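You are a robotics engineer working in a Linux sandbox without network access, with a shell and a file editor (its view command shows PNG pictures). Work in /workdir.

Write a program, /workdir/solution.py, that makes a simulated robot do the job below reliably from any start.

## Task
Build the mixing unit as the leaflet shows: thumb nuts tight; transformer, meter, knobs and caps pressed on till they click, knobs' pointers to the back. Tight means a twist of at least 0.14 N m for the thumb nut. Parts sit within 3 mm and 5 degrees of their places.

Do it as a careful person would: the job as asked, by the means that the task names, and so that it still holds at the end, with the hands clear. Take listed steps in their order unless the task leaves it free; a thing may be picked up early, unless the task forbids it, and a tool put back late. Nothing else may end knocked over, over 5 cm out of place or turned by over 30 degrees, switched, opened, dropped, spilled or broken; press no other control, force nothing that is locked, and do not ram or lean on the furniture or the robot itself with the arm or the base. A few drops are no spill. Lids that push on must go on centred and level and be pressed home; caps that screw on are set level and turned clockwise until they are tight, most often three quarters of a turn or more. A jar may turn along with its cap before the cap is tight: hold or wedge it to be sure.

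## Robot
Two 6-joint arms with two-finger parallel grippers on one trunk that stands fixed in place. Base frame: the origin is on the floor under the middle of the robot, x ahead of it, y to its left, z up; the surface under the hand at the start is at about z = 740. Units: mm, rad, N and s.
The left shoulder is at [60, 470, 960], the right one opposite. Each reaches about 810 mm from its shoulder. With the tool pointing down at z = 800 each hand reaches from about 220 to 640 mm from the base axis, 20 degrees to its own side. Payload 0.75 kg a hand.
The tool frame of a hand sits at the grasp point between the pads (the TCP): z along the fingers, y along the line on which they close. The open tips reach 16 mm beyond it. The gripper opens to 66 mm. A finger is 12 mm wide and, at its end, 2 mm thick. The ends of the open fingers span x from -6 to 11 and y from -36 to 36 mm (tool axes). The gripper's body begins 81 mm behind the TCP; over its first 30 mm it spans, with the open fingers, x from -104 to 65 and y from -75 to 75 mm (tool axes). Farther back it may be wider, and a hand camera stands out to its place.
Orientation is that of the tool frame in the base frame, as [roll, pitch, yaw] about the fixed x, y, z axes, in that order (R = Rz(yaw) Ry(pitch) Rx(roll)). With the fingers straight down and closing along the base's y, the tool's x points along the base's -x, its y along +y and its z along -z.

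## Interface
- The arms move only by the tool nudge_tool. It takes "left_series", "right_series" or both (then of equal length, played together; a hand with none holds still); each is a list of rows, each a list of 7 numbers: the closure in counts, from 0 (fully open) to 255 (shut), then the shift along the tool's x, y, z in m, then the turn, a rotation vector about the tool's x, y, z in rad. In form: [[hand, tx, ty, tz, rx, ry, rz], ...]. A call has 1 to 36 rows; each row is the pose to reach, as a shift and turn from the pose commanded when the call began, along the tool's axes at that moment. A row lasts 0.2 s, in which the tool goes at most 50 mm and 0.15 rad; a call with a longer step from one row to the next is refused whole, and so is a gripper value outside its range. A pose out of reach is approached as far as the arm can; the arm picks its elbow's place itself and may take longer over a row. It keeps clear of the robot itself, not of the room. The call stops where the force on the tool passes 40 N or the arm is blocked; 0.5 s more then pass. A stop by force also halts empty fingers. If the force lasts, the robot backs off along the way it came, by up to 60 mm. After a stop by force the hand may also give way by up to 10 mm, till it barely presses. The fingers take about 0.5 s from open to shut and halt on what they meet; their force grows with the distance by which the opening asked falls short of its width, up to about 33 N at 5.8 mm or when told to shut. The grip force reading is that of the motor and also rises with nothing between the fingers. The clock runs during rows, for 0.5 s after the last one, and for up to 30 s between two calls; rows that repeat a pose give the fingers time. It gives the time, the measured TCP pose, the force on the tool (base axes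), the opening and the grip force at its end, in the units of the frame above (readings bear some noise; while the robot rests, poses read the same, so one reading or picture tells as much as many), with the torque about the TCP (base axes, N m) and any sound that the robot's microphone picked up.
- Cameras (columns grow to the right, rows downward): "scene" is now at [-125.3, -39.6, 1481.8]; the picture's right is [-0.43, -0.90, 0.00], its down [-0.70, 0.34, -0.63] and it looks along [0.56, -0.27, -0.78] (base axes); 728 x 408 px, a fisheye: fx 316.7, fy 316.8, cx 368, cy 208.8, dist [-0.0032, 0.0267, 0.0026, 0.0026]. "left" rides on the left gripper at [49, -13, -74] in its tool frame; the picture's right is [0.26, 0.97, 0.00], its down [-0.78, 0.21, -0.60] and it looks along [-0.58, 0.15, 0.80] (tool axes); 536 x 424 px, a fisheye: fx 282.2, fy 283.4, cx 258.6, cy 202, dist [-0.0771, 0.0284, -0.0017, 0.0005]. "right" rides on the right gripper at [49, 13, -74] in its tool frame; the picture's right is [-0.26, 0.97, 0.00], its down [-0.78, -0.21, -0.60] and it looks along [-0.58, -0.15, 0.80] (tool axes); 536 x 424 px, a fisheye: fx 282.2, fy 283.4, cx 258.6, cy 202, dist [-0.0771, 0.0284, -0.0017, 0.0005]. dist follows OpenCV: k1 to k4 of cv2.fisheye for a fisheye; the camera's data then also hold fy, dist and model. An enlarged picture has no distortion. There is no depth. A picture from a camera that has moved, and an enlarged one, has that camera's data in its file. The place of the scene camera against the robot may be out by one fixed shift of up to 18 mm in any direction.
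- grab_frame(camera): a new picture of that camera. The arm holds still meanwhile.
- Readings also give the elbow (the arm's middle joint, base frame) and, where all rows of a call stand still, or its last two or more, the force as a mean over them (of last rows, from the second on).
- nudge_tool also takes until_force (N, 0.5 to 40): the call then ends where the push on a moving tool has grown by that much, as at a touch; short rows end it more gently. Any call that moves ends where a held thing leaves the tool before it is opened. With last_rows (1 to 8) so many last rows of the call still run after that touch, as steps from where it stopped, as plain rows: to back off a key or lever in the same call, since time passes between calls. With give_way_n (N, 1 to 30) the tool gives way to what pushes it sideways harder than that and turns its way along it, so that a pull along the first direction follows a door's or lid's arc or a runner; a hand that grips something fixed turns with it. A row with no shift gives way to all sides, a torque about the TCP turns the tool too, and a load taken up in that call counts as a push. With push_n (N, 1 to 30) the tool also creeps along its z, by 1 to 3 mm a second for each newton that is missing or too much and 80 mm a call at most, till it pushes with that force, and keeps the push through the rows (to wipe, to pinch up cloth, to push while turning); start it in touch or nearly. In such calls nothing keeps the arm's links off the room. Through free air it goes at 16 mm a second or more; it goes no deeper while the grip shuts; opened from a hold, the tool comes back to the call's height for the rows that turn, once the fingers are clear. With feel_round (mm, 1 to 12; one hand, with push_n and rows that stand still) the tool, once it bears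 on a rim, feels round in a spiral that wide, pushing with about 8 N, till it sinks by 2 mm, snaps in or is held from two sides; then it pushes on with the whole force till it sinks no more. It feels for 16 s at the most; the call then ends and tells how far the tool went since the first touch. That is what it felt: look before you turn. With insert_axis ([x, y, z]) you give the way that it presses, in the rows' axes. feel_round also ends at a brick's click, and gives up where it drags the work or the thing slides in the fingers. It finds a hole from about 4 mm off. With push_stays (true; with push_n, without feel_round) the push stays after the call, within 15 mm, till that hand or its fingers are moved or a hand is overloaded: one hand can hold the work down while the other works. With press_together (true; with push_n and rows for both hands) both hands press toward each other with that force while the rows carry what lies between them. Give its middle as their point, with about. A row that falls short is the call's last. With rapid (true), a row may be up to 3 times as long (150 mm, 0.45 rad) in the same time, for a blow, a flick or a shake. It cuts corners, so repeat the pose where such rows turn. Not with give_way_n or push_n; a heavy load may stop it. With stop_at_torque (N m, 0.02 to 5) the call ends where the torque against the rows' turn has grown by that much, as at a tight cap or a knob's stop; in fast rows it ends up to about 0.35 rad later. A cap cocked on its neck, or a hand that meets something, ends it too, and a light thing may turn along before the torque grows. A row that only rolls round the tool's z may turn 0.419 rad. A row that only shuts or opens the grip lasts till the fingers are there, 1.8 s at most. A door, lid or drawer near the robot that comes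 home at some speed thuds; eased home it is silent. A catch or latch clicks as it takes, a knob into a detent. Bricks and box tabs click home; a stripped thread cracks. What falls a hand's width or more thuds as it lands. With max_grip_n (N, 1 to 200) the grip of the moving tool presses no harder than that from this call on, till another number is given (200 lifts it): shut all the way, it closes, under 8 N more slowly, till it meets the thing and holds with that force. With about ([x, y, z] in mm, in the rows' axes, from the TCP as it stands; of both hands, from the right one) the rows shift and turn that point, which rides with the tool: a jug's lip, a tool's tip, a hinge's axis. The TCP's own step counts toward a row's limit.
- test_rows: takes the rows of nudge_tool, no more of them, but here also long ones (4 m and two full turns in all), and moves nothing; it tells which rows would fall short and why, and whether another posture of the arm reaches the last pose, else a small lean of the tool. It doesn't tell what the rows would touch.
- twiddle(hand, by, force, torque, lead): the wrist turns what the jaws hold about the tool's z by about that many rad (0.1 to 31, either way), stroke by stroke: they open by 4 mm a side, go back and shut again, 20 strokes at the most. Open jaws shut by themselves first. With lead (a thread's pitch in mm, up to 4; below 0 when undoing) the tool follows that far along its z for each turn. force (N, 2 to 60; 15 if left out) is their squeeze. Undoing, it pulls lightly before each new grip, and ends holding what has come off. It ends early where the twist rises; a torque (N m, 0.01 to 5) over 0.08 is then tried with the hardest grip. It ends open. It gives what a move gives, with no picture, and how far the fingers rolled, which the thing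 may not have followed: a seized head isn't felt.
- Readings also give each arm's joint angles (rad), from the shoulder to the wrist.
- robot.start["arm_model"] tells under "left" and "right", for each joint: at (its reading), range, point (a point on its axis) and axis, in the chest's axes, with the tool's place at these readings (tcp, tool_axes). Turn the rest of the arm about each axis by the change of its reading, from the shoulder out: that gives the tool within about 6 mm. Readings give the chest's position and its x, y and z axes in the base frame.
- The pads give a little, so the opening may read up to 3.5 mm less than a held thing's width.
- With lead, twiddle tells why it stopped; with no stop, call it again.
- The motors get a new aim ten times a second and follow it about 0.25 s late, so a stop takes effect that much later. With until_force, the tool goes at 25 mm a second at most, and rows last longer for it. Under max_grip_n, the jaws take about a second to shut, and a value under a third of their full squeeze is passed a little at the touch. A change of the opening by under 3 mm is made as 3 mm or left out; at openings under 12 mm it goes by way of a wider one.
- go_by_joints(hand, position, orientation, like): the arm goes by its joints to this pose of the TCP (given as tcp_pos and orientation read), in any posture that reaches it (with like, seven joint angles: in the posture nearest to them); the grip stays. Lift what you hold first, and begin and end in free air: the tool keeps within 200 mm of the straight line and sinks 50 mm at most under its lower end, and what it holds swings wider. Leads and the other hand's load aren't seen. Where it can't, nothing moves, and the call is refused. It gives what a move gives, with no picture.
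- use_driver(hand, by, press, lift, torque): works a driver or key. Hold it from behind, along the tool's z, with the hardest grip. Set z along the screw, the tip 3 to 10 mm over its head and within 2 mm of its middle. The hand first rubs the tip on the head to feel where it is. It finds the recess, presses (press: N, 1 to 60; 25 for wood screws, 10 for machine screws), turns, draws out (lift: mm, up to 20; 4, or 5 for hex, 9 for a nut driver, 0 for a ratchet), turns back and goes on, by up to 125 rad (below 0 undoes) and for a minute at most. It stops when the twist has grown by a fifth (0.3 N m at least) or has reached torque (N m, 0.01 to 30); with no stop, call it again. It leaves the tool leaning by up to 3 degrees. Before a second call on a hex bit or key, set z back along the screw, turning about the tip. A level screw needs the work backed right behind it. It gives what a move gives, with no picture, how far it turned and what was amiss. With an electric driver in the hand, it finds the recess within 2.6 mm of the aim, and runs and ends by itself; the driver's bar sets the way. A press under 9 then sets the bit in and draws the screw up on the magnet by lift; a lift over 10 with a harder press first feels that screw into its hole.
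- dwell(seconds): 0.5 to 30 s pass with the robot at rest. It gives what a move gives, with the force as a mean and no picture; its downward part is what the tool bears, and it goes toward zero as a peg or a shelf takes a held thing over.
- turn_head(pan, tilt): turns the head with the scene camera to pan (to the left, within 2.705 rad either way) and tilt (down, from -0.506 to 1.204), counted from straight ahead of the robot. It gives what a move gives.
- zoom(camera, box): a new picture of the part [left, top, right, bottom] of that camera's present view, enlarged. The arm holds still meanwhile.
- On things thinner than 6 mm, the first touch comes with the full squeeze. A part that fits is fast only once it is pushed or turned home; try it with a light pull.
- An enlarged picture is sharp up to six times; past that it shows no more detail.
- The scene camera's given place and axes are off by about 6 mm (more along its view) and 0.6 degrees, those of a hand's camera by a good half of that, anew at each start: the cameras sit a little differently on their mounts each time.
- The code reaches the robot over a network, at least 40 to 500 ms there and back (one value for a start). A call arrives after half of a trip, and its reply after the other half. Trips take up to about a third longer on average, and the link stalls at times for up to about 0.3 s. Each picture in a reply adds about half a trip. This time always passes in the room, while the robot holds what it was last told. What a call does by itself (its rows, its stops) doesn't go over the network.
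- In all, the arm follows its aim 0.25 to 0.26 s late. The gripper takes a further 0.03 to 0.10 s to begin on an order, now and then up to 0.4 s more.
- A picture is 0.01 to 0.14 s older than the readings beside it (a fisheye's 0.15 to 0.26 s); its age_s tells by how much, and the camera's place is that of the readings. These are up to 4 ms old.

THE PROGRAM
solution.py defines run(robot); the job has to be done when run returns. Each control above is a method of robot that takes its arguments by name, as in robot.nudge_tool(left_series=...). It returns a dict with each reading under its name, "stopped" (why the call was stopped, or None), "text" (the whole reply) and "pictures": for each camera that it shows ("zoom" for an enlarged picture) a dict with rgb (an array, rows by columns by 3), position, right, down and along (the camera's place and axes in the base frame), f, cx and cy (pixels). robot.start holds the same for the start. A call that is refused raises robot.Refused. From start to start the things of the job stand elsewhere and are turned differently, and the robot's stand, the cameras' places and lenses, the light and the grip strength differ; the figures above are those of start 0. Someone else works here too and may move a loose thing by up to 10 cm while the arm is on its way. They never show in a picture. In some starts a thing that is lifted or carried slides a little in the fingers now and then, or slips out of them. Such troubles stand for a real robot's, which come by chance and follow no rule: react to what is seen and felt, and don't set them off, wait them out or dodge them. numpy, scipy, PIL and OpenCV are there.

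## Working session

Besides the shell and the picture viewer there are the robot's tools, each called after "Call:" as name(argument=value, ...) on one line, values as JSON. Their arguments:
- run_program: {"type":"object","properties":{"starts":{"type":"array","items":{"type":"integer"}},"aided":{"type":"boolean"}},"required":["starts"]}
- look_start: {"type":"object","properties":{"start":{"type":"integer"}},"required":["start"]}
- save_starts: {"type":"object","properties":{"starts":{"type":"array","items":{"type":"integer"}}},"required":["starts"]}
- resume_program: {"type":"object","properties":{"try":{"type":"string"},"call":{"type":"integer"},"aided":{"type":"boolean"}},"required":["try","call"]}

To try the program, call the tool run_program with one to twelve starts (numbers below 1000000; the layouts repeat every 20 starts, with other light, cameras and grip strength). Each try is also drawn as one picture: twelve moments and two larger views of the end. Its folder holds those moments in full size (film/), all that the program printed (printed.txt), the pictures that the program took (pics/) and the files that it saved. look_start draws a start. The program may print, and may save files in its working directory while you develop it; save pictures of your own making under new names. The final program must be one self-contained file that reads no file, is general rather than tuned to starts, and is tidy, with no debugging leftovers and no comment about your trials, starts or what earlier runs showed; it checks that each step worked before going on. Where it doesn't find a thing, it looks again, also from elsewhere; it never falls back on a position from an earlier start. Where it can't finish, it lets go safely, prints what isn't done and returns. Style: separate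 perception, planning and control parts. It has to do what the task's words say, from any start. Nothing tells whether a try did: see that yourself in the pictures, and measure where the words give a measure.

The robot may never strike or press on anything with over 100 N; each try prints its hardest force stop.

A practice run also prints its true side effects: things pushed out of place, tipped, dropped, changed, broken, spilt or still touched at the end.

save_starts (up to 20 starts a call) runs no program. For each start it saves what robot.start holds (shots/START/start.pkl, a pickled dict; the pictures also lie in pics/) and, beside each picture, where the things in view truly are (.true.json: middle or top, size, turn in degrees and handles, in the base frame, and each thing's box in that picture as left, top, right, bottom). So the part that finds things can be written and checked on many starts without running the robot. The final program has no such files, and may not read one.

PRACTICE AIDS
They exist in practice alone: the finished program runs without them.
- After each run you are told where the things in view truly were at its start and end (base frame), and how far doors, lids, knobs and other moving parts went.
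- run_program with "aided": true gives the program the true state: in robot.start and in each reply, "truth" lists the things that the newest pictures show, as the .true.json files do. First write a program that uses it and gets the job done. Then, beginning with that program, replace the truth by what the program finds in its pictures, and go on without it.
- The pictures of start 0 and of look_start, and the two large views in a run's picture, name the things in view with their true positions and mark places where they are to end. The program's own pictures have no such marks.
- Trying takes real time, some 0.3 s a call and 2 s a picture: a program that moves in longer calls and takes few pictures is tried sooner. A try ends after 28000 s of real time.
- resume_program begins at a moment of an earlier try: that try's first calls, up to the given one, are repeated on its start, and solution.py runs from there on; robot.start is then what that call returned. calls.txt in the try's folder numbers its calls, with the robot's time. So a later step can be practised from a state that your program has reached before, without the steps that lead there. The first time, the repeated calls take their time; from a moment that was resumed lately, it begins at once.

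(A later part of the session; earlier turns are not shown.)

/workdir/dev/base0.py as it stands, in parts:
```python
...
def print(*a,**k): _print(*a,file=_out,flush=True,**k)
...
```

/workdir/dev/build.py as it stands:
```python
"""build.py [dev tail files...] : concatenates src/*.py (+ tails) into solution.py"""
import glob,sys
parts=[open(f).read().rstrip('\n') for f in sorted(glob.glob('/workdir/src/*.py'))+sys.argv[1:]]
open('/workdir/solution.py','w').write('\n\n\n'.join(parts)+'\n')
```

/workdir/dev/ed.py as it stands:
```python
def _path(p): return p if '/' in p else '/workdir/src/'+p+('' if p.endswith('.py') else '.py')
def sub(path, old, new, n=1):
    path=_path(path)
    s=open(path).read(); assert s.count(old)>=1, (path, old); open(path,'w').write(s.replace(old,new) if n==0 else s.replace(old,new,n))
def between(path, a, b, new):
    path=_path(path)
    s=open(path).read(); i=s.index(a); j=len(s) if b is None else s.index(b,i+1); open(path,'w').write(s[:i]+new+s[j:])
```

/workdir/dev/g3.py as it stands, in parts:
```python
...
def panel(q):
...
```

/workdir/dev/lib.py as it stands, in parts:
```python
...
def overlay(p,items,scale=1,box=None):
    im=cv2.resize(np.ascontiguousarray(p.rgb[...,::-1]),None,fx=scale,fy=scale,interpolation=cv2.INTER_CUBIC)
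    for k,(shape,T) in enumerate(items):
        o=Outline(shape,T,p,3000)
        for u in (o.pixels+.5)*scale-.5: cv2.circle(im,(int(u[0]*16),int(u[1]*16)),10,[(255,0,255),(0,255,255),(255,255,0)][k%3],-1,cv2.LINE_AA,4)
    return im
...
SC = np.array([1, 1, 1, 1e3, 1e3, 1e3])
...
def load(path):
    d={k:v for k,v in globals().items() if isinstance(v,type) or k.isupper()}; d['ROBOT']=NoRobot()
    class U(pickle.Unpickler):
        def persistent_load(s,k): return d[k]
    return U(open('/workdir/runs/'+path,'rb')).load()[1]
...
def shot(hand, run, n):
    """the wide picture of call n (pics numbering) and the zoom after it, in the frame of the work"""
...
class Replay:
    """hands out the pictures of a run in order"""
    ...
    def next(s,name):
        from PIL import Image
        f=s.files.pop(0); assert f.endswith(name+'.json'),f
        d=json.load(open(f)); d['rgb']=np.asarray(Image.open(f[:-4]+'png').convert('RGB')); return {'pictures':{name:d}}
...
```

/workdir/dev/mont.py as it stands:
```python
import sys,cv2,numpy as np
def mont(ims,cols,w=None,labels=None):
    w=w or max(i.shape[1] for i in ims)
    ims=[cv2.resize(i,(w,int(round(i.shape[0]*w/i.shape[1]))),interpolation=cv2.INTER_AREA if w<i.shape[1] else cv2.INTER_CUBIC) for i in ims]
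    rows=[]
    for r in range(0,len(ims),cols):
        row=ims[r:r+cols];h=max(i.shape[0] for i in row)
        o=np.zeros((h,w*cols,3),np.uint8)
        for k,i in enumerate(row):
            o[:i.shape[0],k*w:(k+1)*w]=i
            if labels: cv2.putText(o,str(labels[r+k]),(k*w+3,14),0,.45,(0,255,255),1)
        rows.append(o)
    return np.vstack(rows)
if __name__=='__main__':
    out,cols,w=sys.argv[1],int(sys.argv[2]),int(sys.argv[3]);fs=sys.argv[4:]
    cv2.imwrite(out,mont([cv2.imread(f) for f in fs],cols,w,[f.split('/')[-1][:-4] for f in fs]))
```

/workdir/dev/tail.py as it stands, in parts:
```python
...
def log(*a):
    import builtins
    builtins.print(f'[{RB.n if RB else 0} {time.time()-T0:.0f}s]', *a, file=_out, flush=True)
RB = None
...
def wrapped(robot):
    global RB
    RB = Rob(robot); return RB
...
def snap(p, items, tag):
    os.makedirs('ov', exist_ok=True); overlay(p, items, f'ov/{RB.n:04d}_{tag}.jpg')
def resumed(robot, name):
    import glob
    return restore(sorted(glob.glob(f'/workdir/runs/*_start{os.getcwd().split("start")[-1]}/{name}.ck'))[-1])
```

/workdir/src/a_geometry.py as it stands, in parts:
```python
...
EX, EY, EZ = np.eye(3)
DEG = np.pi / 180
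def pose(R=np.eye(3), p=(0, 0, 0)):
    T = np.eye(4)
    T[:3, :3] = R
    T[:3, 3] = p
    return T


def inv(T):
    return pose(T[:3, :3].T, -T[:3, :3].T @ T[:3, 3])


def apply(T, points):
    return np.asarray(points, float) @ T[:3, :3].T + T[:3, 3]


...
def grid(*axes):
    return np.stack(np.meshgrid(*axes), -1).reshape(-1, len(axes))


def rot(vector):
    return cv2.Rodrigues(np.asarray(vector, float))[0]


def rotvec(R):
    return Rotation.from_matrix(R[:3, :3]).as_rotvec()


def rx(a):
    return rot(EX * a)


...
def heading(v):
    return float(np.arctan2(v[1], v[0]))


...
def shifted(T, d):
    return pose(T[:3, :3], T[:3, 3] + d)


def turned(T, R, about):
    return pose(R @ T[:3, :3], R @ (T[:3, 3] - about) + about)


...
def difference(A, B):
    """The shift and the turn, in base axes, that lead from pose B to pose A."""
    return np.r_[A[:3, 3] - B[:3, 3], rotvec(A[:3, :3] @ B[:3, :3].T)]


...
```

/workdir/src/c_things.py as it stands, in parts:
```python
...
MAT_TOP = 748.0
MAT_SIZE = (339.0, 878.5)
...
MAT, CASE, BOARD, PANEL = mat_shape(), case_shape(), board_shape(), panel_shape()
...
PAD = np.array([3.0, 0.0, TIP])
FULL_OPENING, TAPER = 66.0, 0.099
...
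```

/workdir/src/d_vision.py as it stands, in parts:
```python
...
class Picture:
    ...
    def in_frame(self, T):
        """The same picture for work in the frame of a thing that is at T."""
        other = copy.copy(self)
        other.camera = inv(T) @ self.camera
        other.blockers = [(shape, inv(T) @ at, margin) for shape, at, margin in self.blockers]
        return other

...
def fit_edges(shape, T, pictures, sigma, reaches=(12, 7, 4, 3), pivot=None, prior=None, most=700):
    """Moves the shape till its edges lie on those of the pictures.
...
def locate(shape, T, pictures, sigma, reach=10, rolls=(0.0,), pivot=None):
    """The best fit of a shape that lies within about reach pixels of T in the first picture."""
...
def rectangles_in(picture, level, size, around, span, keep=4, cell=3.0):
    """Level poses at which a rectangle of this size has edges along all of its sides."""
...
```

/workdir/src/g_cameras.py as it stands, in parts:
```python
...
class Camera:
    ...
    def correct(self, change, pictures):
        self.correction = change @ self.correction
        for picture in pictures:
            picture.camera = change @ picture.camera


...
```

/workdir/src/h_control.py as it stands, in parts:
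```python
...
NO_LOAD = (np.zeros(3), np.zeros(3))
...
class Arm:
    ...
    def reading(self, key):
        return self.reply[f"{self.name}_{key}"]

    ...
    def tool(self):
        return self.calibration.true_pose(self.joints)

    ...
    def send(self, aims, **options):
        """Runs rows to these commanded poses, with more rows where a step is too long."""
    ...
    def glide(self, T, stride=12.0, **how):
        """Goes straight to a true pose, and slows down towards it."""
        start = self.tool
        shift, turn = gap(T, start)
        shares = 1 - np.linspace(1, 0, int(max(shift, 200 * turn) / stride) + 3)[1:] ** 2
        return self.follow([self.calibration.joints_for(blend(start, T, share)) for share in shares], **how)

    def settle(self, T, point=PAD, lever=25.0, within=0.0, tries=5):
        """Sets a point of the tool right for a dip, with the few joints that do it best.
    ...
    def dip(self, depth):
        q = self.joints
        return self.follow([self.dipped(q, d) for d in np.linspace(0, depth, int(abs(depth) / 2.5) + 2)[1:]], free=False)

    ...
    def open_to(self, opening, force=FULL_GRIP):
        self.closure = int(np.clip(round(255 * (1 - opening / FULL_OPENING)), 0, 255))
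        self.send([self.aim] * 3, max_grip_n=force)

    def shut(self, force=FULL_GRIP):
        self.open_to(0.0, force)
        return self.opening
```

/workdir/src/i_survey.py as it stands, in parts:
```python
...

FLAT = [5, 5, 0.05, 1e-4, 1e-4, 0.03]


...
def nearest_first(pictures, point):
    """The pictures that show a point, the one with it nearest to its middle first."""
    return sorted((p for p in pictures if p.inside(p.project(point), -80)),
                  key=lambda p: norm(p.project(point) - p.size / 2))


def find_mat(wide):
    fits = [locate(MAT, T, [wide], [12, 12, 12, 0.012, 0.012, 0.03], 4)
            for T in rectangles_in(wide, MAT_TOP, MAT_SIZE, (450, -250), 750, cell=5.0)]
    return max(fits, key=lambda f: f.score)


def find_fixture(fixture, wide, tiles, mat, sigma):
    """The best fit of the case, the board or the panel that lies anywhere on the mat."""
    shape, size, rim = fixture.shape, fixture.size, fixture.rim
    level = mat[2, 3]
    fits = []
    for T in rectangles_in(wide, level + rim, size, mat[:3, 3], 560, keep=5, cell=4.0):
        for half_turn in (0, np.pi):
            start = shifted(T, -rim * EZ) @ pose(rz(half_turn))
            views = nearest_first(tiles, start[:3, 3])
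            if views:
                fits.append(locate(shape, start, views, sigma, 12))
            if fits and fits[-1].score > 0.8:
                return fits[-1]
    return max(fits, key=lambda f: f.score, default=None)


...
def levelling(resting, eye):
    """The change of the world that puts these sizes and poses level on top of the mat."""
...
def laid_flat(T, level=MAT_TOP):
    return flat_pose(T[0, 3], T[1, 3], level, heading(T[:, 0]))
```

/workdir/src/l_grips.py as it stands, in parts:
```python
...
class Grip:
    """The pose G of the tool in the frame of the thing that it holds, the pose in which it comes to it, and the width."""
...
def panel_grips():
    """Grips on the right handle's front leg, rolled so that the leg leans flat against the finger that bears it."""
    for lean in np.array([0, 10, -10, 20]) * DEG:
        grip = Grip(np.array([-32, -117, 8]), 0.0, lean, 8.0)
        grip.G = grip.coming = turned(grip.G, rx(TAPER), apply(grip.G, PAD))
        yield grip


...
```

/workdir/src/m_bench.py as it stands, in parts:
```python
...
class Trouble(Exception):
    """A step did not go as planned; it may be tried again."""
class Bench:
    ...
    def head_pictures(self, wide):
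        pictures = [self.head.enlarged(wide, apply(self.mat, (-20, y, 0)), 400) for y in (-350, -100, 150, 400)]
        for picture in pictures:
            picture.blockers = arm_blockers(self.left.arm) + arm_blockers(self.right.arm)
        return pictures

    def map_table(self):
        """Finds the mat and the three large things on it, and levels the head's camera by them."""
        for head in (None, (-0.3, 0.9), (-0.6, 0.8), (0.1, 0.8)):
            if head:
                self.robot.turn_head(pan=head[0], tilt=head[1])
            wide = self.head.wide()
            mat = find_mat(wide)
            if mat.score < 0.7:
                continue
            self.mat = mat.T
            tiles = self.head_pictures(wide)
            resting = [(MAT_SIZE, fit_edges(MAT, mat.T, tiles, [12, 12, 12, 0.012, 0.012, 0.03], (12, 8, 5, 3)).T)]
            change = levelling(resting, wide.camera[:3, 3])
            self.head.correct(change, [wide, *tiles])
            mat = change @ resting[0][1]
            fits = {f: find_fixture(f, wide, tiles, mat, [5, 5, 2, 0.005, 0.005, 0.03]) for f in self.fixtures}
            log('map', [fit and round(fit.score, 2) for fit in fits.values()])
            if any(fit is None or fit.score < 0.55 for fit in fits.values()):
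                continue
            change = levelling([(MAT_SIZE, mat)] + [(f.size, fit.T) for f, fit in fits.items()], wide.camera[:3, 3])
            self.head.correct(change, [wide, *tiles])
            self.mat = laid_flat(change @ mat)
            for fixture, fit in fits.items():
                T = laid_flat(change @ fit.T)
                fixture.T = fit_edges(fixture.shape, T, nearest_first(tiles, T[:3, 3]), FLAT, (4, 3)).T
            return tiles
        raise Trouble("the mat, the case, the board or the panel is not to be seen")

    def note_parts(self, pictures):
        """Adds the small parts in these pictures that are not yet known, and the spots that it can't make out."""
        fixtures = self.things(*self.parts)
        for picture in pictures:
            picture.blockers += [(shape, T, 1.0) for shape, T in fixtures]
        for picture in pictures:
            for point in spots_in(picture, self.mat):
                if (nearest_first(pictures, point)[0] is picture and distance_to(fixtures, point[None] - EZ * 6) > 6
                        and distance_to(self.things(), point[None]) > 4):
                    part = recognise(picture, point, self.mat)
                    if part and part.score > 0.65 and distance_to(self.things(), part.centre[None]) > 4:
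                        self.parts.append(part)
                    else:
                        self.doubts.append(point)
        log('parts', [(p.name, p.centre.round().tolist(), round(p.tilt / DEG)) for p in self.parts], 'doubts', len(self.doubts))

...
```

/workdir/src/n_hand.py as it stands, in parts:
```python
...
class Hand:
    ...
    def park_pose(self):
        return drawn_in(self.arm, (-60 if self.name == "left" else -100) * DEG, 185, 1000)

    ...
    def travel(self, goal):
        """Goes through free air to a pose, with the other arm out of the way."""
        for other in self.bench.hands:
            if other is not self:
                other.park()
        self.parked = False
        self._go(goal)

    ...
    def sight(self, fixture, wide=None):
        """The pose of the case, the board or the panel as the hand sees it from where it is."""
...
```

View /tmp/r50.png

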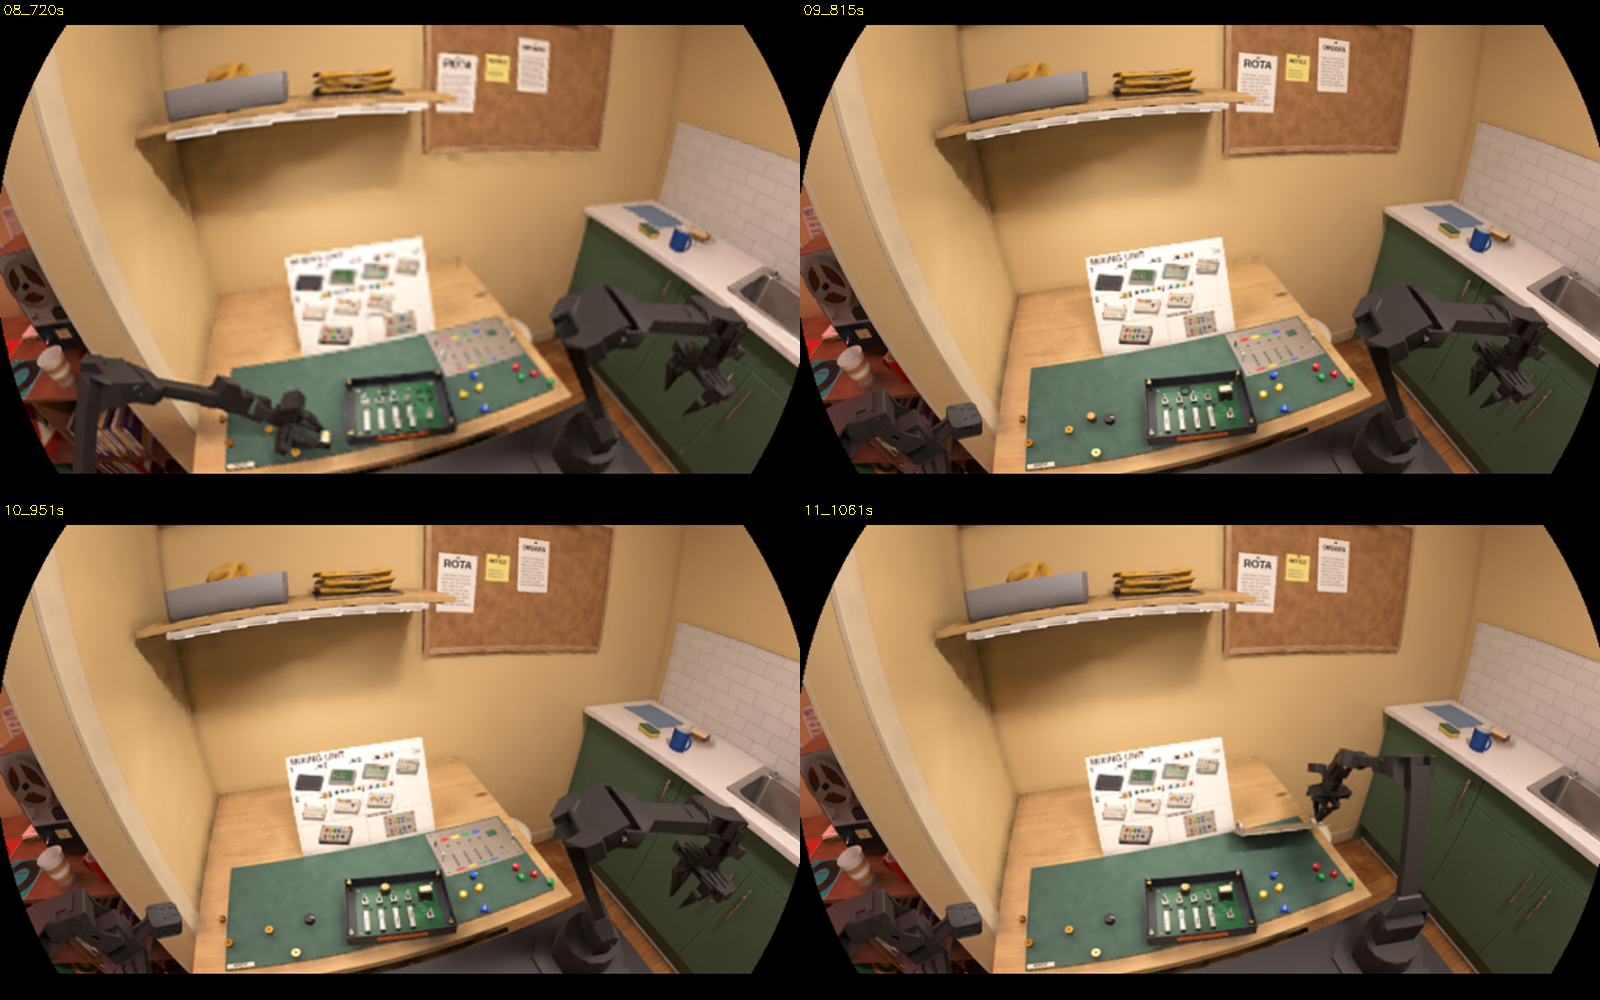

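```bash
cd /workdir; ls runs/032_start135/pics | grep png | sort -n | tail -16 | tr '\n' ' '; cat dev/e17.py | head -30; cat > dev/q1.py <<'E'
exec(open('/workdir/dev/lib.py').read())
j=load('032_start135/s4.ck'); h=j.hand
fs=sorted(int(f.split('/')[-1].split('_')[0]) for f in glob.glob('/workdir/runs/032_start135/pics/*_right.png'))
G=next(panel_grips()).G; hold=inv(G); ims=[]
for n in fs[-11:-8]:
    w=shot(h,'032_start135',n)[0]; p=w.in_frame(h.arm.tool)
    t=time.time()
    fits=[fit_edges(PANEL,turned(hold,rot([a,b,c]),PAD),[p],[3,1,3,.1,.2,.1],(12,7,4,3),PAD,most=250) for a in (-.2,-.1,0,.1,.2) for b in np.arange(-.9,.91,.1) for c in (-.1,0,.1)]
    f=max(fits,key=lambda f:f.score)
    print(n,round(f.score,2),difference(f.T@inv(hold)@pose(p=PAD),pose(p=PAD))*SC,time.time()-t, 'tool',h.arm.tool[:3,3],rotvec(h.arm.tool@f.T)*1e3)
    cv2.imwrite(f'/tmp/q{n}.png',overlay(p,[(PANEL,f.T)])); ims.append(f'/tmp/q{n}.png')
print(ims)
E
cd dev; python3 q1.py
```

```text
813_right.png 816_right.png 821_right.png 825_right.png 830_right.png 832_right.png 834_right.png 836_right.png 838_right.png 840_right.png 842_right.png 845_right.png 846_right.png 848_right.png 850_right.png 852_right.png def tr(*names): return [(t['name'], t['centre'], t['foot_top_z'], t['yaw'], t['tilt']) for t in RB.lasttruth if any(n in t['name'] for n in names) and t['centre'][2] > 785]
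def run(robot):
    robot = wrapped(robot); j = resumed(robot, 'tight'); b = j.bench; hand = b.right; arm = hand.arm
    nut = Part(NUT, 'orange', arm.tool @ hand.hold) if hand.held else None
    log(hand.held, arm.opening, j.T)
    try:
        arm.open_to(31); hand.camera.wide(); log(tr('nut', 'panel'))
        c = apply(arm.tool, PAD); nut = Part(NUT, 'orange', pose(p=(c[0], c[1], j.T[2, 3])))
        def round_nut(): return Grip(nut.centre - EZ * 4, heading(-arm.tool[:, 0]), 0.0, 0.0).G
        arm.swing(arm.calibration.joints_for(round_nut()))
        for force in (6, 10, 14):
            arm.spin(round_nut(), nut.centre, free_turn(arm, round_nut(), nut.centre, -1, b.obstacles()))
            fit = track(NUT, nut.T, hand.close_up(nut.centre, 70), [3, 3, 1, 0.005, 0.005, 0.1], 6); nut.T = fit.T
            log('fit', fit.score, nut.centre, tr('nut', 'panel'))
            arm.settle(round_nut(), within=1.0, tries=2)
            arm.closure = 255; arm.send([arm.aim] * 3, max_grip_n=force)
            log('force', force, arm.opening, arm.reading('grasp_force'), arm.reading('torque'))
            for a in (0.2, 0.3, 0.4, 0.4, 1.0, 2.0):
                free = arm.spin(arm.tool, nut.centre, a, 0.38, stop_at_torque=0.45)
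                log(a, free, arm.opening, arm.reading('grasp_force'), arm.reading('torque'), arm.reading('contact_force'))
                if not free: break
            arm.open_to(31); hand.camera.wide(); log(tr('nut', 'panel'))
    except Exception:
        log(traceback.format_exc())
832 0.45 [  1.07  -0.2   -2.54  12.82 573.48  94.88] 4.754213094711304 tool [ 517.02 -574.29  847.9 ] [ 99.94 552.68  13.49]
834 0.44 [  0.54  -0.27  -2.42  24.85 588.4   99.92] 4.65767502784729 tool [ 519.77 -574.75  851.48] [ 86.02 562.77  18.49]
836 0.45 [  1.09  -0.1   -3.54  16.87 582.98  98.87] 4.57700777053833 tool [ 519.84 -576.    849.05] [ 97.75 566.29  20.89]
['/tmp/q832.png', '/tmp/q834.png', '/tmp/q836.png']
```

```bash
cd /workdir/dev; sed -i 's/for n in fs\[-11:-8\]:/for n in (830,832):/' q1.py; python3 q1.py; python3 mont.py /tmp/r51.png 2 800 /tmp/q830.png /tmp/q832.png
```

```text
830 0.94 [  1.18  -1.57   1.92 114.2   51.06  79.5 ] 4.505769729614258 tool [ 516.39 -570.6   808.32] [-112.2    62.    -64.95]
832 0.45 [  1.07  -0.2   -2.54  12.82 573.48  94.88] 4.5387864112854 tool [ 517.02 -574.29  847.9 ] [ 99.94 552.68  13.49]
['/tmp/q830.png', '/tmp/q832.png']
```

View /tmp/r51.png

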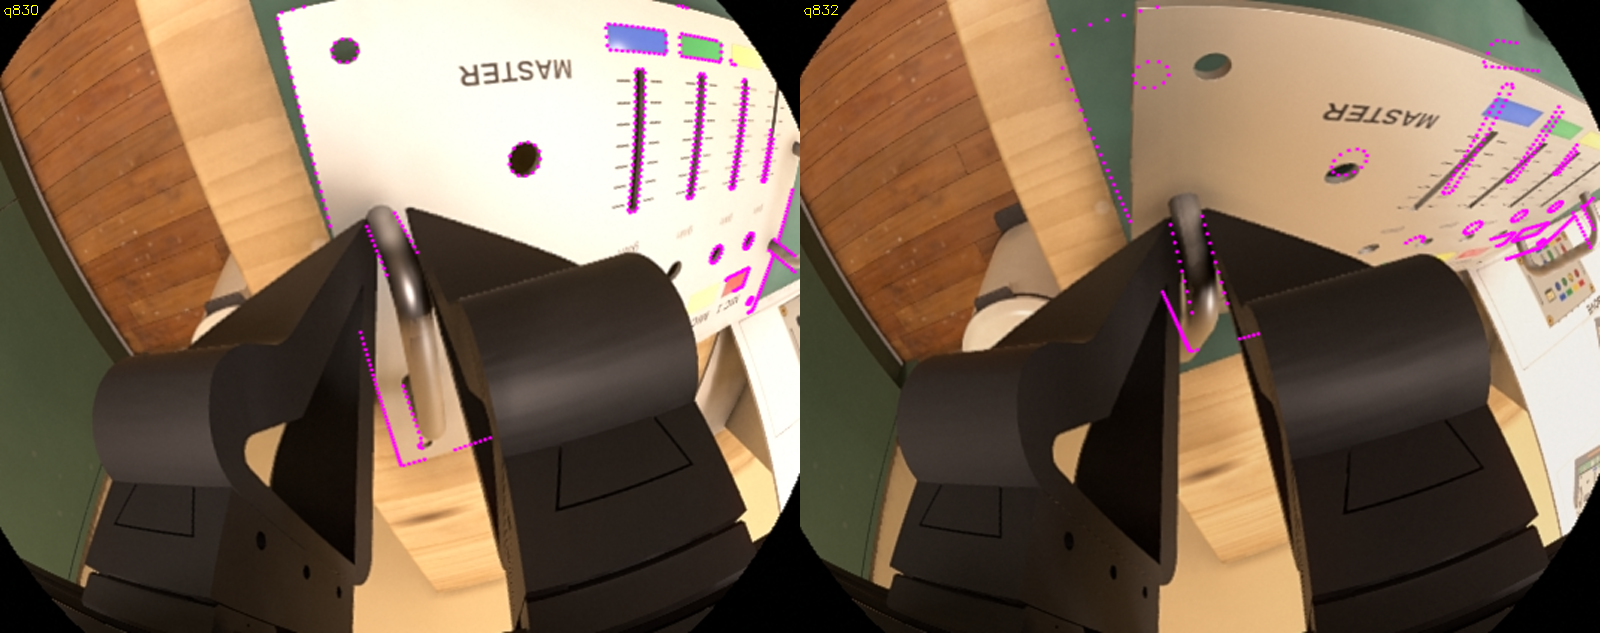

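```bash
cd /workdir; cat > dev/e18.py <<'E'
def wide_hold(hand):
    wide = hand.camera.wide(); p = wide.in_frame(hand.arm.tool); hold = hand.hold
    fit = locate(PANEL, hold, [p], [3, 1, 3, 0.05, 0.05, 0.05], 16, pivot=PAD)
    if fit.score < 0.75:
        fit = max([fit] + [fit_edges(PANEL, turned(hold, rot(v), PAD), [p], [3, 1, 3, .1, .2, .1], (12, 7, 4, 3), PAD, most=250) for v in grid([-.2, -.1, 0, .1, .2], np.arange(-.4, .5, .1), [-.1, 0, .1])], key=lambda f: f.score)
    a = hand.arm
    log('   HOLD', round(fit.score, 2), difference(fit.T @ inv(hold) @ pose(p=PAD), pose(p=PAD)) * SC, 'open', a.opening, 'G', a.reading('grasp_force'), a.reading('contact_force'), a.reading('torque'), 'pad in panel', apply(inv(fit.T), PAD), 'tilt', rotvec(a.tool @ fit.T)[:2] * 1e3)
    snap(p, [(PANEL, fit.T)], 'hold'); hand.hold = fit.T
def trial(j, name, G, opening, below):
    b = j.bench; hand = b.right; arm = hand.arm; panel = b.panel
    log('TRIAL', name)
    hand.travel(shifted(panel.T @ G, EZ * 45)); arm.open_to(opening)
    seen = hand.sight(panel); T = seen @ G
    hand.glide(shifted(T, EZ * 14)); hand.glide(shifted(T, EZ * 3)); arm.settle(shifted(T, EZ * 2), within=0.8, tries=3)
    arm.dip(arm.tool[2, 3] - T[2, 3] + below)
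    log('at', difference(arm.tool @ pose(p=PAD), T @ pose(p=PAD)) * SC, arm.reading('torque'))
    arm.shut(); hand.hold = inv(arm.tool) @ seen; wide_hold(hand)
    T = arm.tool
    arm.load = (hand.hold[:3, 3], -3 * EZ)
    hand.glide(shifted(T, EZ * 25)); wide_hold(hand)
    if arm.opening > 6 and apply(arm.tool @ hand.hold, panel.corners)[:, 2].min() > 752:
        hand.glide(shifted(T, EZ * 50)); wide_hold(hand)
        arm.send([shifted(arm.aim, EZ * z) for z in (10, 0, 10, 0)]); wide_hold(hand)
        RB.dwell(seconds=15); wide_hold(hand)
        hand.glide(shifted(T, EZ * 20))
    hand.glide(shifted(T, EZ * 3)); arm.dip(arm.tool[2, 3] - T[2, 3] + 1); arm.load = NO_LOAD
    arm.open_to(opening); hand.glide(shifted(T, EZ * 45)); hand.sight(panel)
def run(robot):
    robot = wrapped(robot); j = resumed(robot, 's4')
    def leg(z, lean, x=-32, roll=TAPER):
        G = Grip(np.array([x, -117, z]), 0.0, lean * DEG, 8.0).G
        return turned(G, rx(roll), apply(G, PAD))
    try:
        trial(j, 'leg 8', leg(8, 0), 21, 0)
        trial(j, 'leg on plate', leg(3.5, 0), 17, 2)
        trial(j, 'leg on plate lean 10', leg(3.5, 10, -31), 17, 2)
        trial(j, 'leg on plate lean -10', leg(3.5, -10, -33), 17, 2)
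        G = Grip(np.array([0, -119.8, 2.4]), 0.0, 0, 8.0).G
        trial(j, 'edge', turned(G, rx(12 * DEG), apply(G, PAD)), 26, 3)
    except Exception:
        log(traceback.format_exc())
E
python3 dev/build.py dev/tail.py dev/e18.py
```

```text
(no output)
```

Call:
resume_program(try="032_start135", call=756, aided=true)

```text
start 135: the program ran to its end; ended at 1179 s after 106 calls; force stops 1, the hardest at 44 N; side effects: none; picture: runs/033_start135/film.png
truly, at the start (base frame, mm): circuit board middle [534.0, 157.0, 771.0], turned -90.0 degrees; mixing unit panel middle [529.0, -448.0, 766.0], turned -90.0 degrees; copper transformer middle [408.0, 110.0, 760.0], turned -108.0 degrees; level meter middle [341.0, 338.0, 752.0], turned 75.0 degrees; gain knob middle [397.0, -519.0, 756.0], turned -39.0 degrees; fader cap middle [354.0, -556.0, 755.0], turned -56.0 degrees; thumb nut middle [306.0, 110.0, 754.0], turned 148.0 degrees; gain knob middle [362.0, -333.0, 756.0], turned 29.0 degrees; fader cap middle [369.0, -383.0, 755.0], turned 38.0 degrees; thumb nut middle [383.0, 172.0, 754.0], turned -14.0 degrees; gain knob middle [307.0, -584.0, 756.0], turned -21.0 degrees; fader cap middle [358.0, -513.0, 755.0], turned -81.0 degrees; thumb nut middle [359.0, 280.0, 754.0], turned 99.0 degrees; gain knob middle [414.0, -388.0, 756.0], turned 163.0 degrees; fader cap middle [301.0, -367.0, 755.0], turned 147.0 degrees; thumb nut middle [440.0, 303.0, 750.0], turned -3.0 degrees
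truly, at the end (base frame, mm): circuit board middle [363.0, -122.0, 797.0], turned -85.0 degrees; mixing unit panel middle [537.0, -472.0, 766.0], turned -93.0 degrees; copper transformer middle [437.0, -133.0, 799.0], turned -135.0 degrees; level meter middle [387.0, -243.0, 771.0], turned 7.0 degrees; fader cap middle [354.0, -556.0, 755.0], turned -56.0 degrees; thumb nut middle [306.0, 110.0, 754.0], turned 148.0 degrees; gain knob middle [362.0, -333.0, 756.0], turned 29.0 degrees; fader cap middle [369.0, -383.0, 755.0], turned 38.0 degrees; thumb nut middle [383.0, 172.0, 754.0], turned -14.0 degrees; gain knob middle [307.0, -585.0, 756.0], turned -22.0 degrees; fader cap middle [358.0, -513.0, 755.0], turned -81.0 degrees; thumb nut middle [359.0, 280.0, 754.0], turned 99.0 degrees; fader cap middle [301.0, -367.0, 755.0], turned 147.0 degrees; thumb nut middle [440.0, 303.0, 750.0], turned -3.0 degrees; master knob middle [398.0, 66.0, 756.0], turned 166.0 degrees; kit board middle [469.0, -363.0, 604.0], turned -90.0 degrees
```

```bash
cd /workdir; W=230 dev/o sight
```

```text
[756 549s] TRIAL leg 8
[765 553s] at [-0.28 -0.05  1.27 -1.59  6.41 -0.94] [-0.01, -0.11, -0.05]
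[767 556s]    HOLD 0.97 [ 0.17 -0.4  -0.29  0.99 -1.28 -0.55] open 8.2 G 23.2 [3.7, -0.8, 0.7] [-0.15, 0.15, -0.03] pad in panel [ -32.12 -116.34    9.01] tilt [-2.27  1.15]
[769 559s]    HOLD 0.95 [ 0.25 -0.36  0.13 83.41 24.55 55.81] open 9.2 G 22.9 [4.7, -1.4, -4.2] [-0.23, 0.14, 0.06] pad in panel [ -31.89 -115.99    9.21] tilt [-80.62  36.46]
[775 567s] TRIAL leg on plate
[782 572s] at [-0.22 -0.59  0.67 -2.34  2.02 -0.04] [-0.06, -0.1, -0.04]
[784 575s]    HOLD 0.96 [ 0.01 -1.27 -0.21  0.41 -0.79 -3.7 ] open 8.2 G 23.3 [-1.0, 1.2, 1.6] [-0.25, -0.05, 0.0] pad in panel [ -32.1  -116.35    4.27] tilt [-1.59 -0.48]
[786 578s]    HOLD 0.93 [ 0.16 -0.23 -0.17 57.59 23.1  37.18] open 8.9 G 23.5 [-0.7, 0.4, -4.0] [-0.42, 0.09, 0.03] pad in panel [ -31.94 -116.09    4.14] tilt [-54.12  30.89]
[788 580s]    HOLD 0.93 [ 0.02 -0.02  0.13  2.53 -0.66  5.99] open 8.9 G 22.6 [2.6, -1.8, -4.8] [-0.39, 0.28, 0.04] pad in panel [ -31.93 -116.09    4.28] tilt [-62.12  29.49]
[790 582s]    HOLD 0.93 [ 0.    0.02 -0.11  1.62 -0.97  0.91] open 8.9 G 23.2 [2.0, -0.2, -4.4] [-0.45, 0.27, 0.02] pad in panel [ -31.93 -116.09    4.17] tilt [-64.54  24.49]
[792 590s]    HOLD 0.94 [ 0.02 -0.05  0.13  1.75  1.42  4.27] open 8.9 G 23.2 [2.0, -0.2, -4.4] [-0.45, 0.27, 0.02] pad in panel [ -31.91 -116.06    4.31] tilt [-65.3   26.42]
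[798 597s] TRIAL leg on plate lean 10
[804 602s] at [-0.22 -0.34  1.59  0.71  3.52  2.03] [-0.04, 0.17, -0.06]
[806 605s]    HOLD 0.96 [-0.17 -1.25 -0.3  -0.97 -1.78 -2.05] open 8.2 G 23.2 [-1.1, -0.7, 4.2] [-0.22, 0.17, -0.07] pad in panel [ -31.17 -116.38    5.08] tilt [-2.16 -0.6 ]
[808 608s]    HOLD 0.92 [ 0.09 -0.29  0.06 55.35 12.96 32.66] open 8.9 G 23.3 [2.2, -0.9, -4.8] [-0.33, 0.26, 0.12] pad in panel [ -31.11 -116.1     5.21] tilt [-45.43  22.83]
[810 610s]    HOLD 0.93 [-0.01 -0.03  0.15  4.7  -1.62  6.49] open 8.9 G 23.3 [3.3, -1.5, -4.0] [-0.37, 0.29, 0.03] pad in panel [ -31.14 -116.1     5.35] tilt [-56.16  16.7 ]
[812 612s]    HOLD 0.94 [-0.01  0.01 -0.03  0.97 -0.47  0.54] open 8.9 G 22.5 [0.5, -0.6, -3.7] [-0.41, 0.27, 0.07] pad in panel [ -31.14 -116.1     5.32] tilt [-54.65  17.17]
[815 620s]    HOLD 0.93 [-0.02 -0.05  0.06  4.01  0.02  5.21] open 8.9 G 22.5 [0.5, -0.6, -3.7] [-0.41, 0.27, 0.07] pad in panel [ -31.17 -116.07    5.38] tilt [-57.81  14.79]
[821 626s] TRIAL leg on plate lean -10
[828 633s] at [-0.15 -0.12  1.39 -7.93  7.16  1.07] [-0.05, -0.05, -0.05]
[830 635s]    HOLD 0.97 [ 0.19 -0.51  0.3  -0.52 -1.53 -0.35] open 8.2 G 22.8 [1.0, 1.1, 2.4] [-0.2, 0.14, -0.02] pad in panel [ -32.63 -116.36    5.19] tilt [-1.05  0.3 ]
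[832 638s]    HOLD 0.96 [ 0.1  -0.25 -0.05 61.12 41.74 31.19] open 8.9 G 22.9 [0.3, -0.2, -4.7] [-0.35, 0.14, 0.03] pad in panel [ -32.55 -116.09    5.17] tilt [-64.74  46.72]
[837 646s] TRIAL edge
[845 652s] at [-1.13 -1.04 -0.42  2.26  0.87 -0.22] [0.0, -0.12, -0.01]
[847 657s]    HOLD 0.98 [  0.71  -5.16  -1.06 -35.52  -1.14   4.34] open 19.1 G 23.5 [1.5, -0.6, 0.1] [-0.41, 0.01, -0.07] pad in panel [  -1.18 -120.13    1.59] tilt [33.33  0.96]
[849 663s]    HOLD 0.96 [  0.01   0.2    0.16 -13.66  -0.52  -0.58] open 18.5 G 23.0 [-2.0, 0.0, -4.3] [-0.49, -0.03, -0.02] pad in panel [  -1.17 -120.35    1.72] tilt [54.47  2.85]
[851 665s]    HOLD 0.94 [ -0.04   0.21   0.26 -15.57  -0.84  -0.05] open 18.2 G 22.9 [0.9, -0.7, -5.0] [-0.43, 0.19, 0.01] pad in panel [  -1.2  -120.59    1.95] tilt [69.27  3.38]
[853 666s]    HOLD 0.93 [ 0.02  0.12  0.1  -9.77  0.11  0.33] open 18.2 G 23.4 [1.8, -0.9, -4.2] [-0.45, 0.15, 0.05] pad in panel [  -1.18 -120.72    2.03] tilt [78.2   0.57]
[856 690s]    HOLD 0.38 [  2.44   0.15  -5.83  50.83 299.53  16.5 ] open 18.2 G 23.4 [1.8, -0.9, -4.2] [-0.45, 0.15, 0.05] pad in panel [   2.86 -119.9    -2.76] tilt [ 40.99 295.91]
```

```bash
cd /workdir; cd runs/033_start135; ls film; tail -3 out.txt; python3 /workdir/dev/mont.py /tmp/r52.png 3 600 film/$(ls film | tail -4 | head -1) film/$(ls film | tail -2 | head -1) film/$(ls film | tail -1) ov/0792_hold.jpg ov/0853_hold.jpg ov/0856_hold.jpg
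```

```text
00_0s.png
01_61s.png
02_88s.png
03_129s.png
04_204s.png
05_288s.png
06_363s.png
07_505s.png
08_695s.png
09_907s.png
10_1009s.png
11_1179s.png
[856 690s]    HOLD 0.38 [  2.44   0.15  -5.83  50.83 299.53  16.5 ] open 18.2 G 23.4 [1.8, -0.9, -4.2] [-0.45, 0.15, 0.05] pad in panel [   2.86 -119.9    -2.76] tilt [ 40.99 295.91]
[862 704s]     sight panel 0.6 480 [ 2.18 16.62  0.04 -4.07 -2.99 -1.34]
[862 704s]     sight panel 0.65 531 [  3.8  -11.01  -5.61  -9.77 -26.23  -3.56]
```

View /tmp/r52.png

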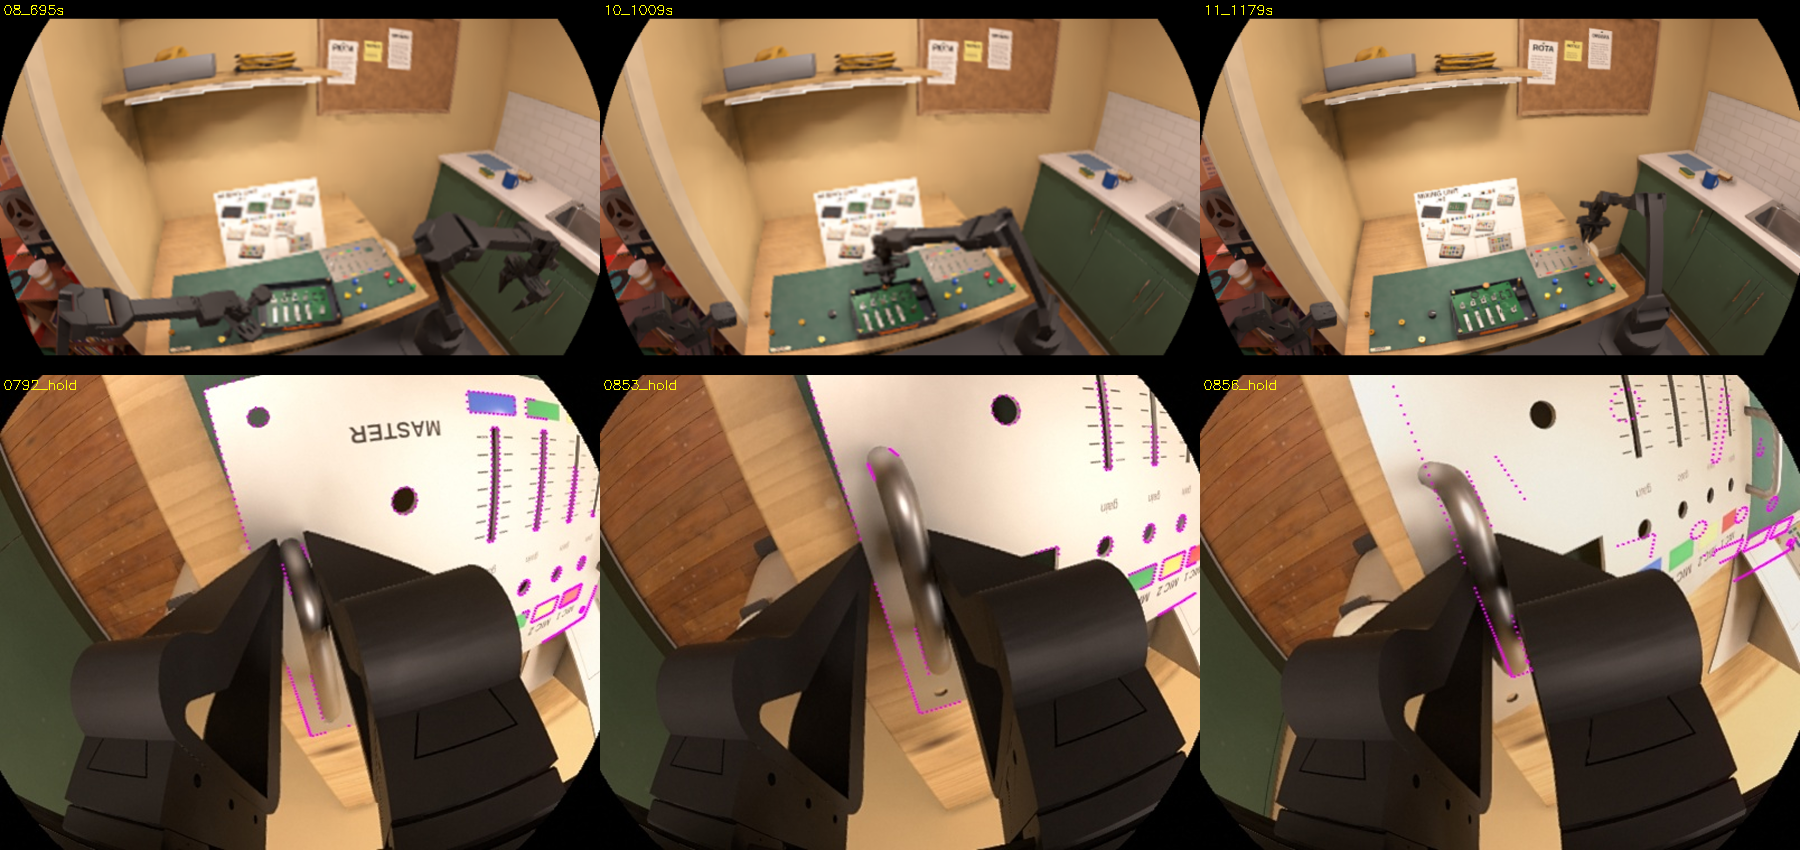

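```bash
cd /workdir; cat > /tmp/e.py <<'E'
exec(open('/workdir/dev/ed.py').read())
between('m_bench','    def map_table(self):','    def note_parts',
'''    def map_table(self):
        """Finds the mat and the three large things on it, and levels the head's camera by them."""
        for head in (None, (-0.3, 0.9), (-0.6, 0.8), (0.1, 0.8)):
            if head:
                self.robot.turn_head(pan=head[0], tilt=head[1])
            wide = self.head.wide()
            self.mat = laid_flat(find_mat(wide, [wide], LOOSE).T)
            tiles = self.head_pictures(wide)
            for sigma in (LOOSE, [5, 5, 2, 0.005, 0.005, 0.03]):
                fits = {fixture: find_fixture(fixture, wide, tiles, self.mat, sigma) for fixture in self.fixtures}
                fits = {fixture: fit for fixture, fit in fits.items() if fit and fit.score > 0.64}
                log('map', [round(fit.score, 2) for fit in fits.values()])
                if fits:
                    change = levelling([(f.size, fit.T) for f, fit in fits.items()], wide.camera[:3, 3])
                    self.head.correct(change, [wide, *tiles])
            mat = find_mat(wide, tiles, FLAT)
            log('mat', mat.score)
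            if len(fits) == len(self.fixtures) and mat.score > 0.5:
                self.mat = mat.T
                for fixture, fit in fits.items():
                    T = laid_flat(change @ fit.T)
                    fixture.T = fit_edges(fixture.shape, T, nearest_first(tiles, T[:3, 3]), FLAT, (4, 3)).T
                return tiles
        raise Trouble("the mat, the case, the board or the panel is not to be seen")

''')
between('i_survey','def find_mat(','def find_fixture',
'''def find_mat(wide, pictures, sigma):
    starts = [locate(MAT, T, [wide], sigma, 4).T
              for T in rectangles_in(wide, MAT_TOP, MAT_SIZE, (450, -250), 750, keep=6, cell=5.0)]
    return max((fit_edges(MAT, T, pictures, sigma, (12, 8, 5, 3)) for T in starts), key=lambda fit: fit.score)


''')
sub('i_survey','FLAT = [5, 5, 0.05, 1e-4, 1e-4, 0.03]','FLAT = [5, 5, 0.05, 1e-4, 1e-4, 0.03]\nLOOSE = [8, 8, 10, 0.01, 0.01, 0.03]')
E
python3 /tmp/e.py; cat > dev/m1.py <<'E'
exec(open('/workdir/dev/lib.py').read())
for run in sys.argv[1:]:
    b=Bench(Replay(run)); t=time.time()
    for h in b.hands: h.arm.read=h.park_pose()
    tiles=b.map_table()
    print(run,round(time.time()-t),b.mat[:3,3],heading(b.mat[:,0])/DEG,[(f.name,apply(inv(b.mat),f.T[:3,3])[:2],round(heading(f.T[:,0])/DEG,1)) for f in b.fixtures],difference(b.head.correction@pose(p=b.mat[:3,3]),pose(p=b.mat[:3,3]))*SC)
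E
cd dev; ls ../runs | grep -E "^01[14]"; python3 m1.py 032_start120 032_start121 032_start125 032_start135 014_start101 014_start103 014_start115; grep -h -E "^\[.*\] map" ../runs/032_*/out.txt
```

```text
011_start100
011_start101
011_start103
011_start106
011_start116
011_start119
014_start101
014_start103
014_start106
014_start115
map [0.83, 0.87]
map [0.82, 0.87, 0.98]
mat 0.9104191985752056
032_start120 5 [ 454.84 -339.8   748.07] 0.7036361616114525 [('case', array([11.36, -2.74]), 0.7), ('board', array([ 76.05, 302.23]), 0.7), ('panel', array([  71.46, -302.2 ]), 0.7)] [ 1.58  0.76 -9.22  1.06 -2.19 -0.  ]
map [0.78, 0.85, 0.98]
map [0.78, 0.85, 0.98]
mat 0.9133068774180495
032_start121 5 [ 453.64 -236.81  748.  ] 0.17769169824810535 [('case', array([11.16, -0.76]), 0.2), ('board', array([ 75.96, 304.14]), 0.2), ('panel', array([  71.21, -300.44]), 0.2)] [ 4.28 -2.72 -2.65 -3.54 -5.58 -0.  ]
map [0.8, 0.86]
map [0.8, 0.86, 0.98]
mat 0.897838310635774
032_start125 6 [ 512.42 -190.    748.05] -0.22103962248831802 [('case', array([11.34, -0.8 ]), -0.2), ('board', array([ 76.28, 304.16]), -0.2), ('panel', array([  71.65, -300.58]), -0.2)] [ -1.9    6.12 -14.71   7.89   2.45  -0.  ]
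map [0.76, 0.83, 0.98]
map [0.76, 0.83, 0.98]
mat 0.8596655168654989
032_start135 5 [ 473.73 -149.95  748.  ] 0.2013839182436981 [('case', array([11.3 , -0.86]), 0.2), ('board', array([ 76.02, 304.29]), 0.2), ('panel', array([  71.34, -300.5 ]), 0.2)] [ 5.88  0.35 -2.02  0.46 -7.67  0.  ]
map [0.8, 0.85]
map [0.79, 0.85, 0.98]
mat 0.8695011518796414
014_start101 6 [ 455.15 -241.38  748.05] 0.20775896278782902 [('case', array([11.14, -0.63]), 0.2), ('board', array([ 76.21, 304.19]), 0.3), ('panel', array([  71.37, -300.22]), 0.2)] [ -5.4    3.45 -18.64   4.57   7.15  -0.01]
map [0.69, 0.84]
map [0.76, 0.84, 0.98]
mat 0.8282997307209057
014_start103 6 [ 468.47 -191.31  747.99] 0.08233690795242946 [('case', array([11.27, -0.77]), 0.1), ('board', array([ 76.15, 304.27]), 0.1), ('panel', array([  71.45, -300.44]), 0.1)] [ -7.94  -1.58 -19.77  -2.08  10.4    0.01]
map [0.83, 0.86, 0.98]
map [0.83, 0.86, 0.98]
mat 0.8459180520302038
014_start115 4 [ 456.13 -142.4   747.99] -0.5271143894430755 [('case', array([11.48, -0.38]), -0.5), ('board', array([ 75.85, 304.43]), -0.5), ('panel', array([  71.43, -300.1 ]), -0.5)] [ -4.01  -2.41 -11.83  -3.38   5.64   0.  ]
[9 14s] map [0.83, 0.87, 0.98]
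[9 16s] map [0.78, 0.85, 0.98]
[9 15s] map [0.57, 0.86, 0.98]
[9 11s] map [0.76, 0.83, 0.98]
```

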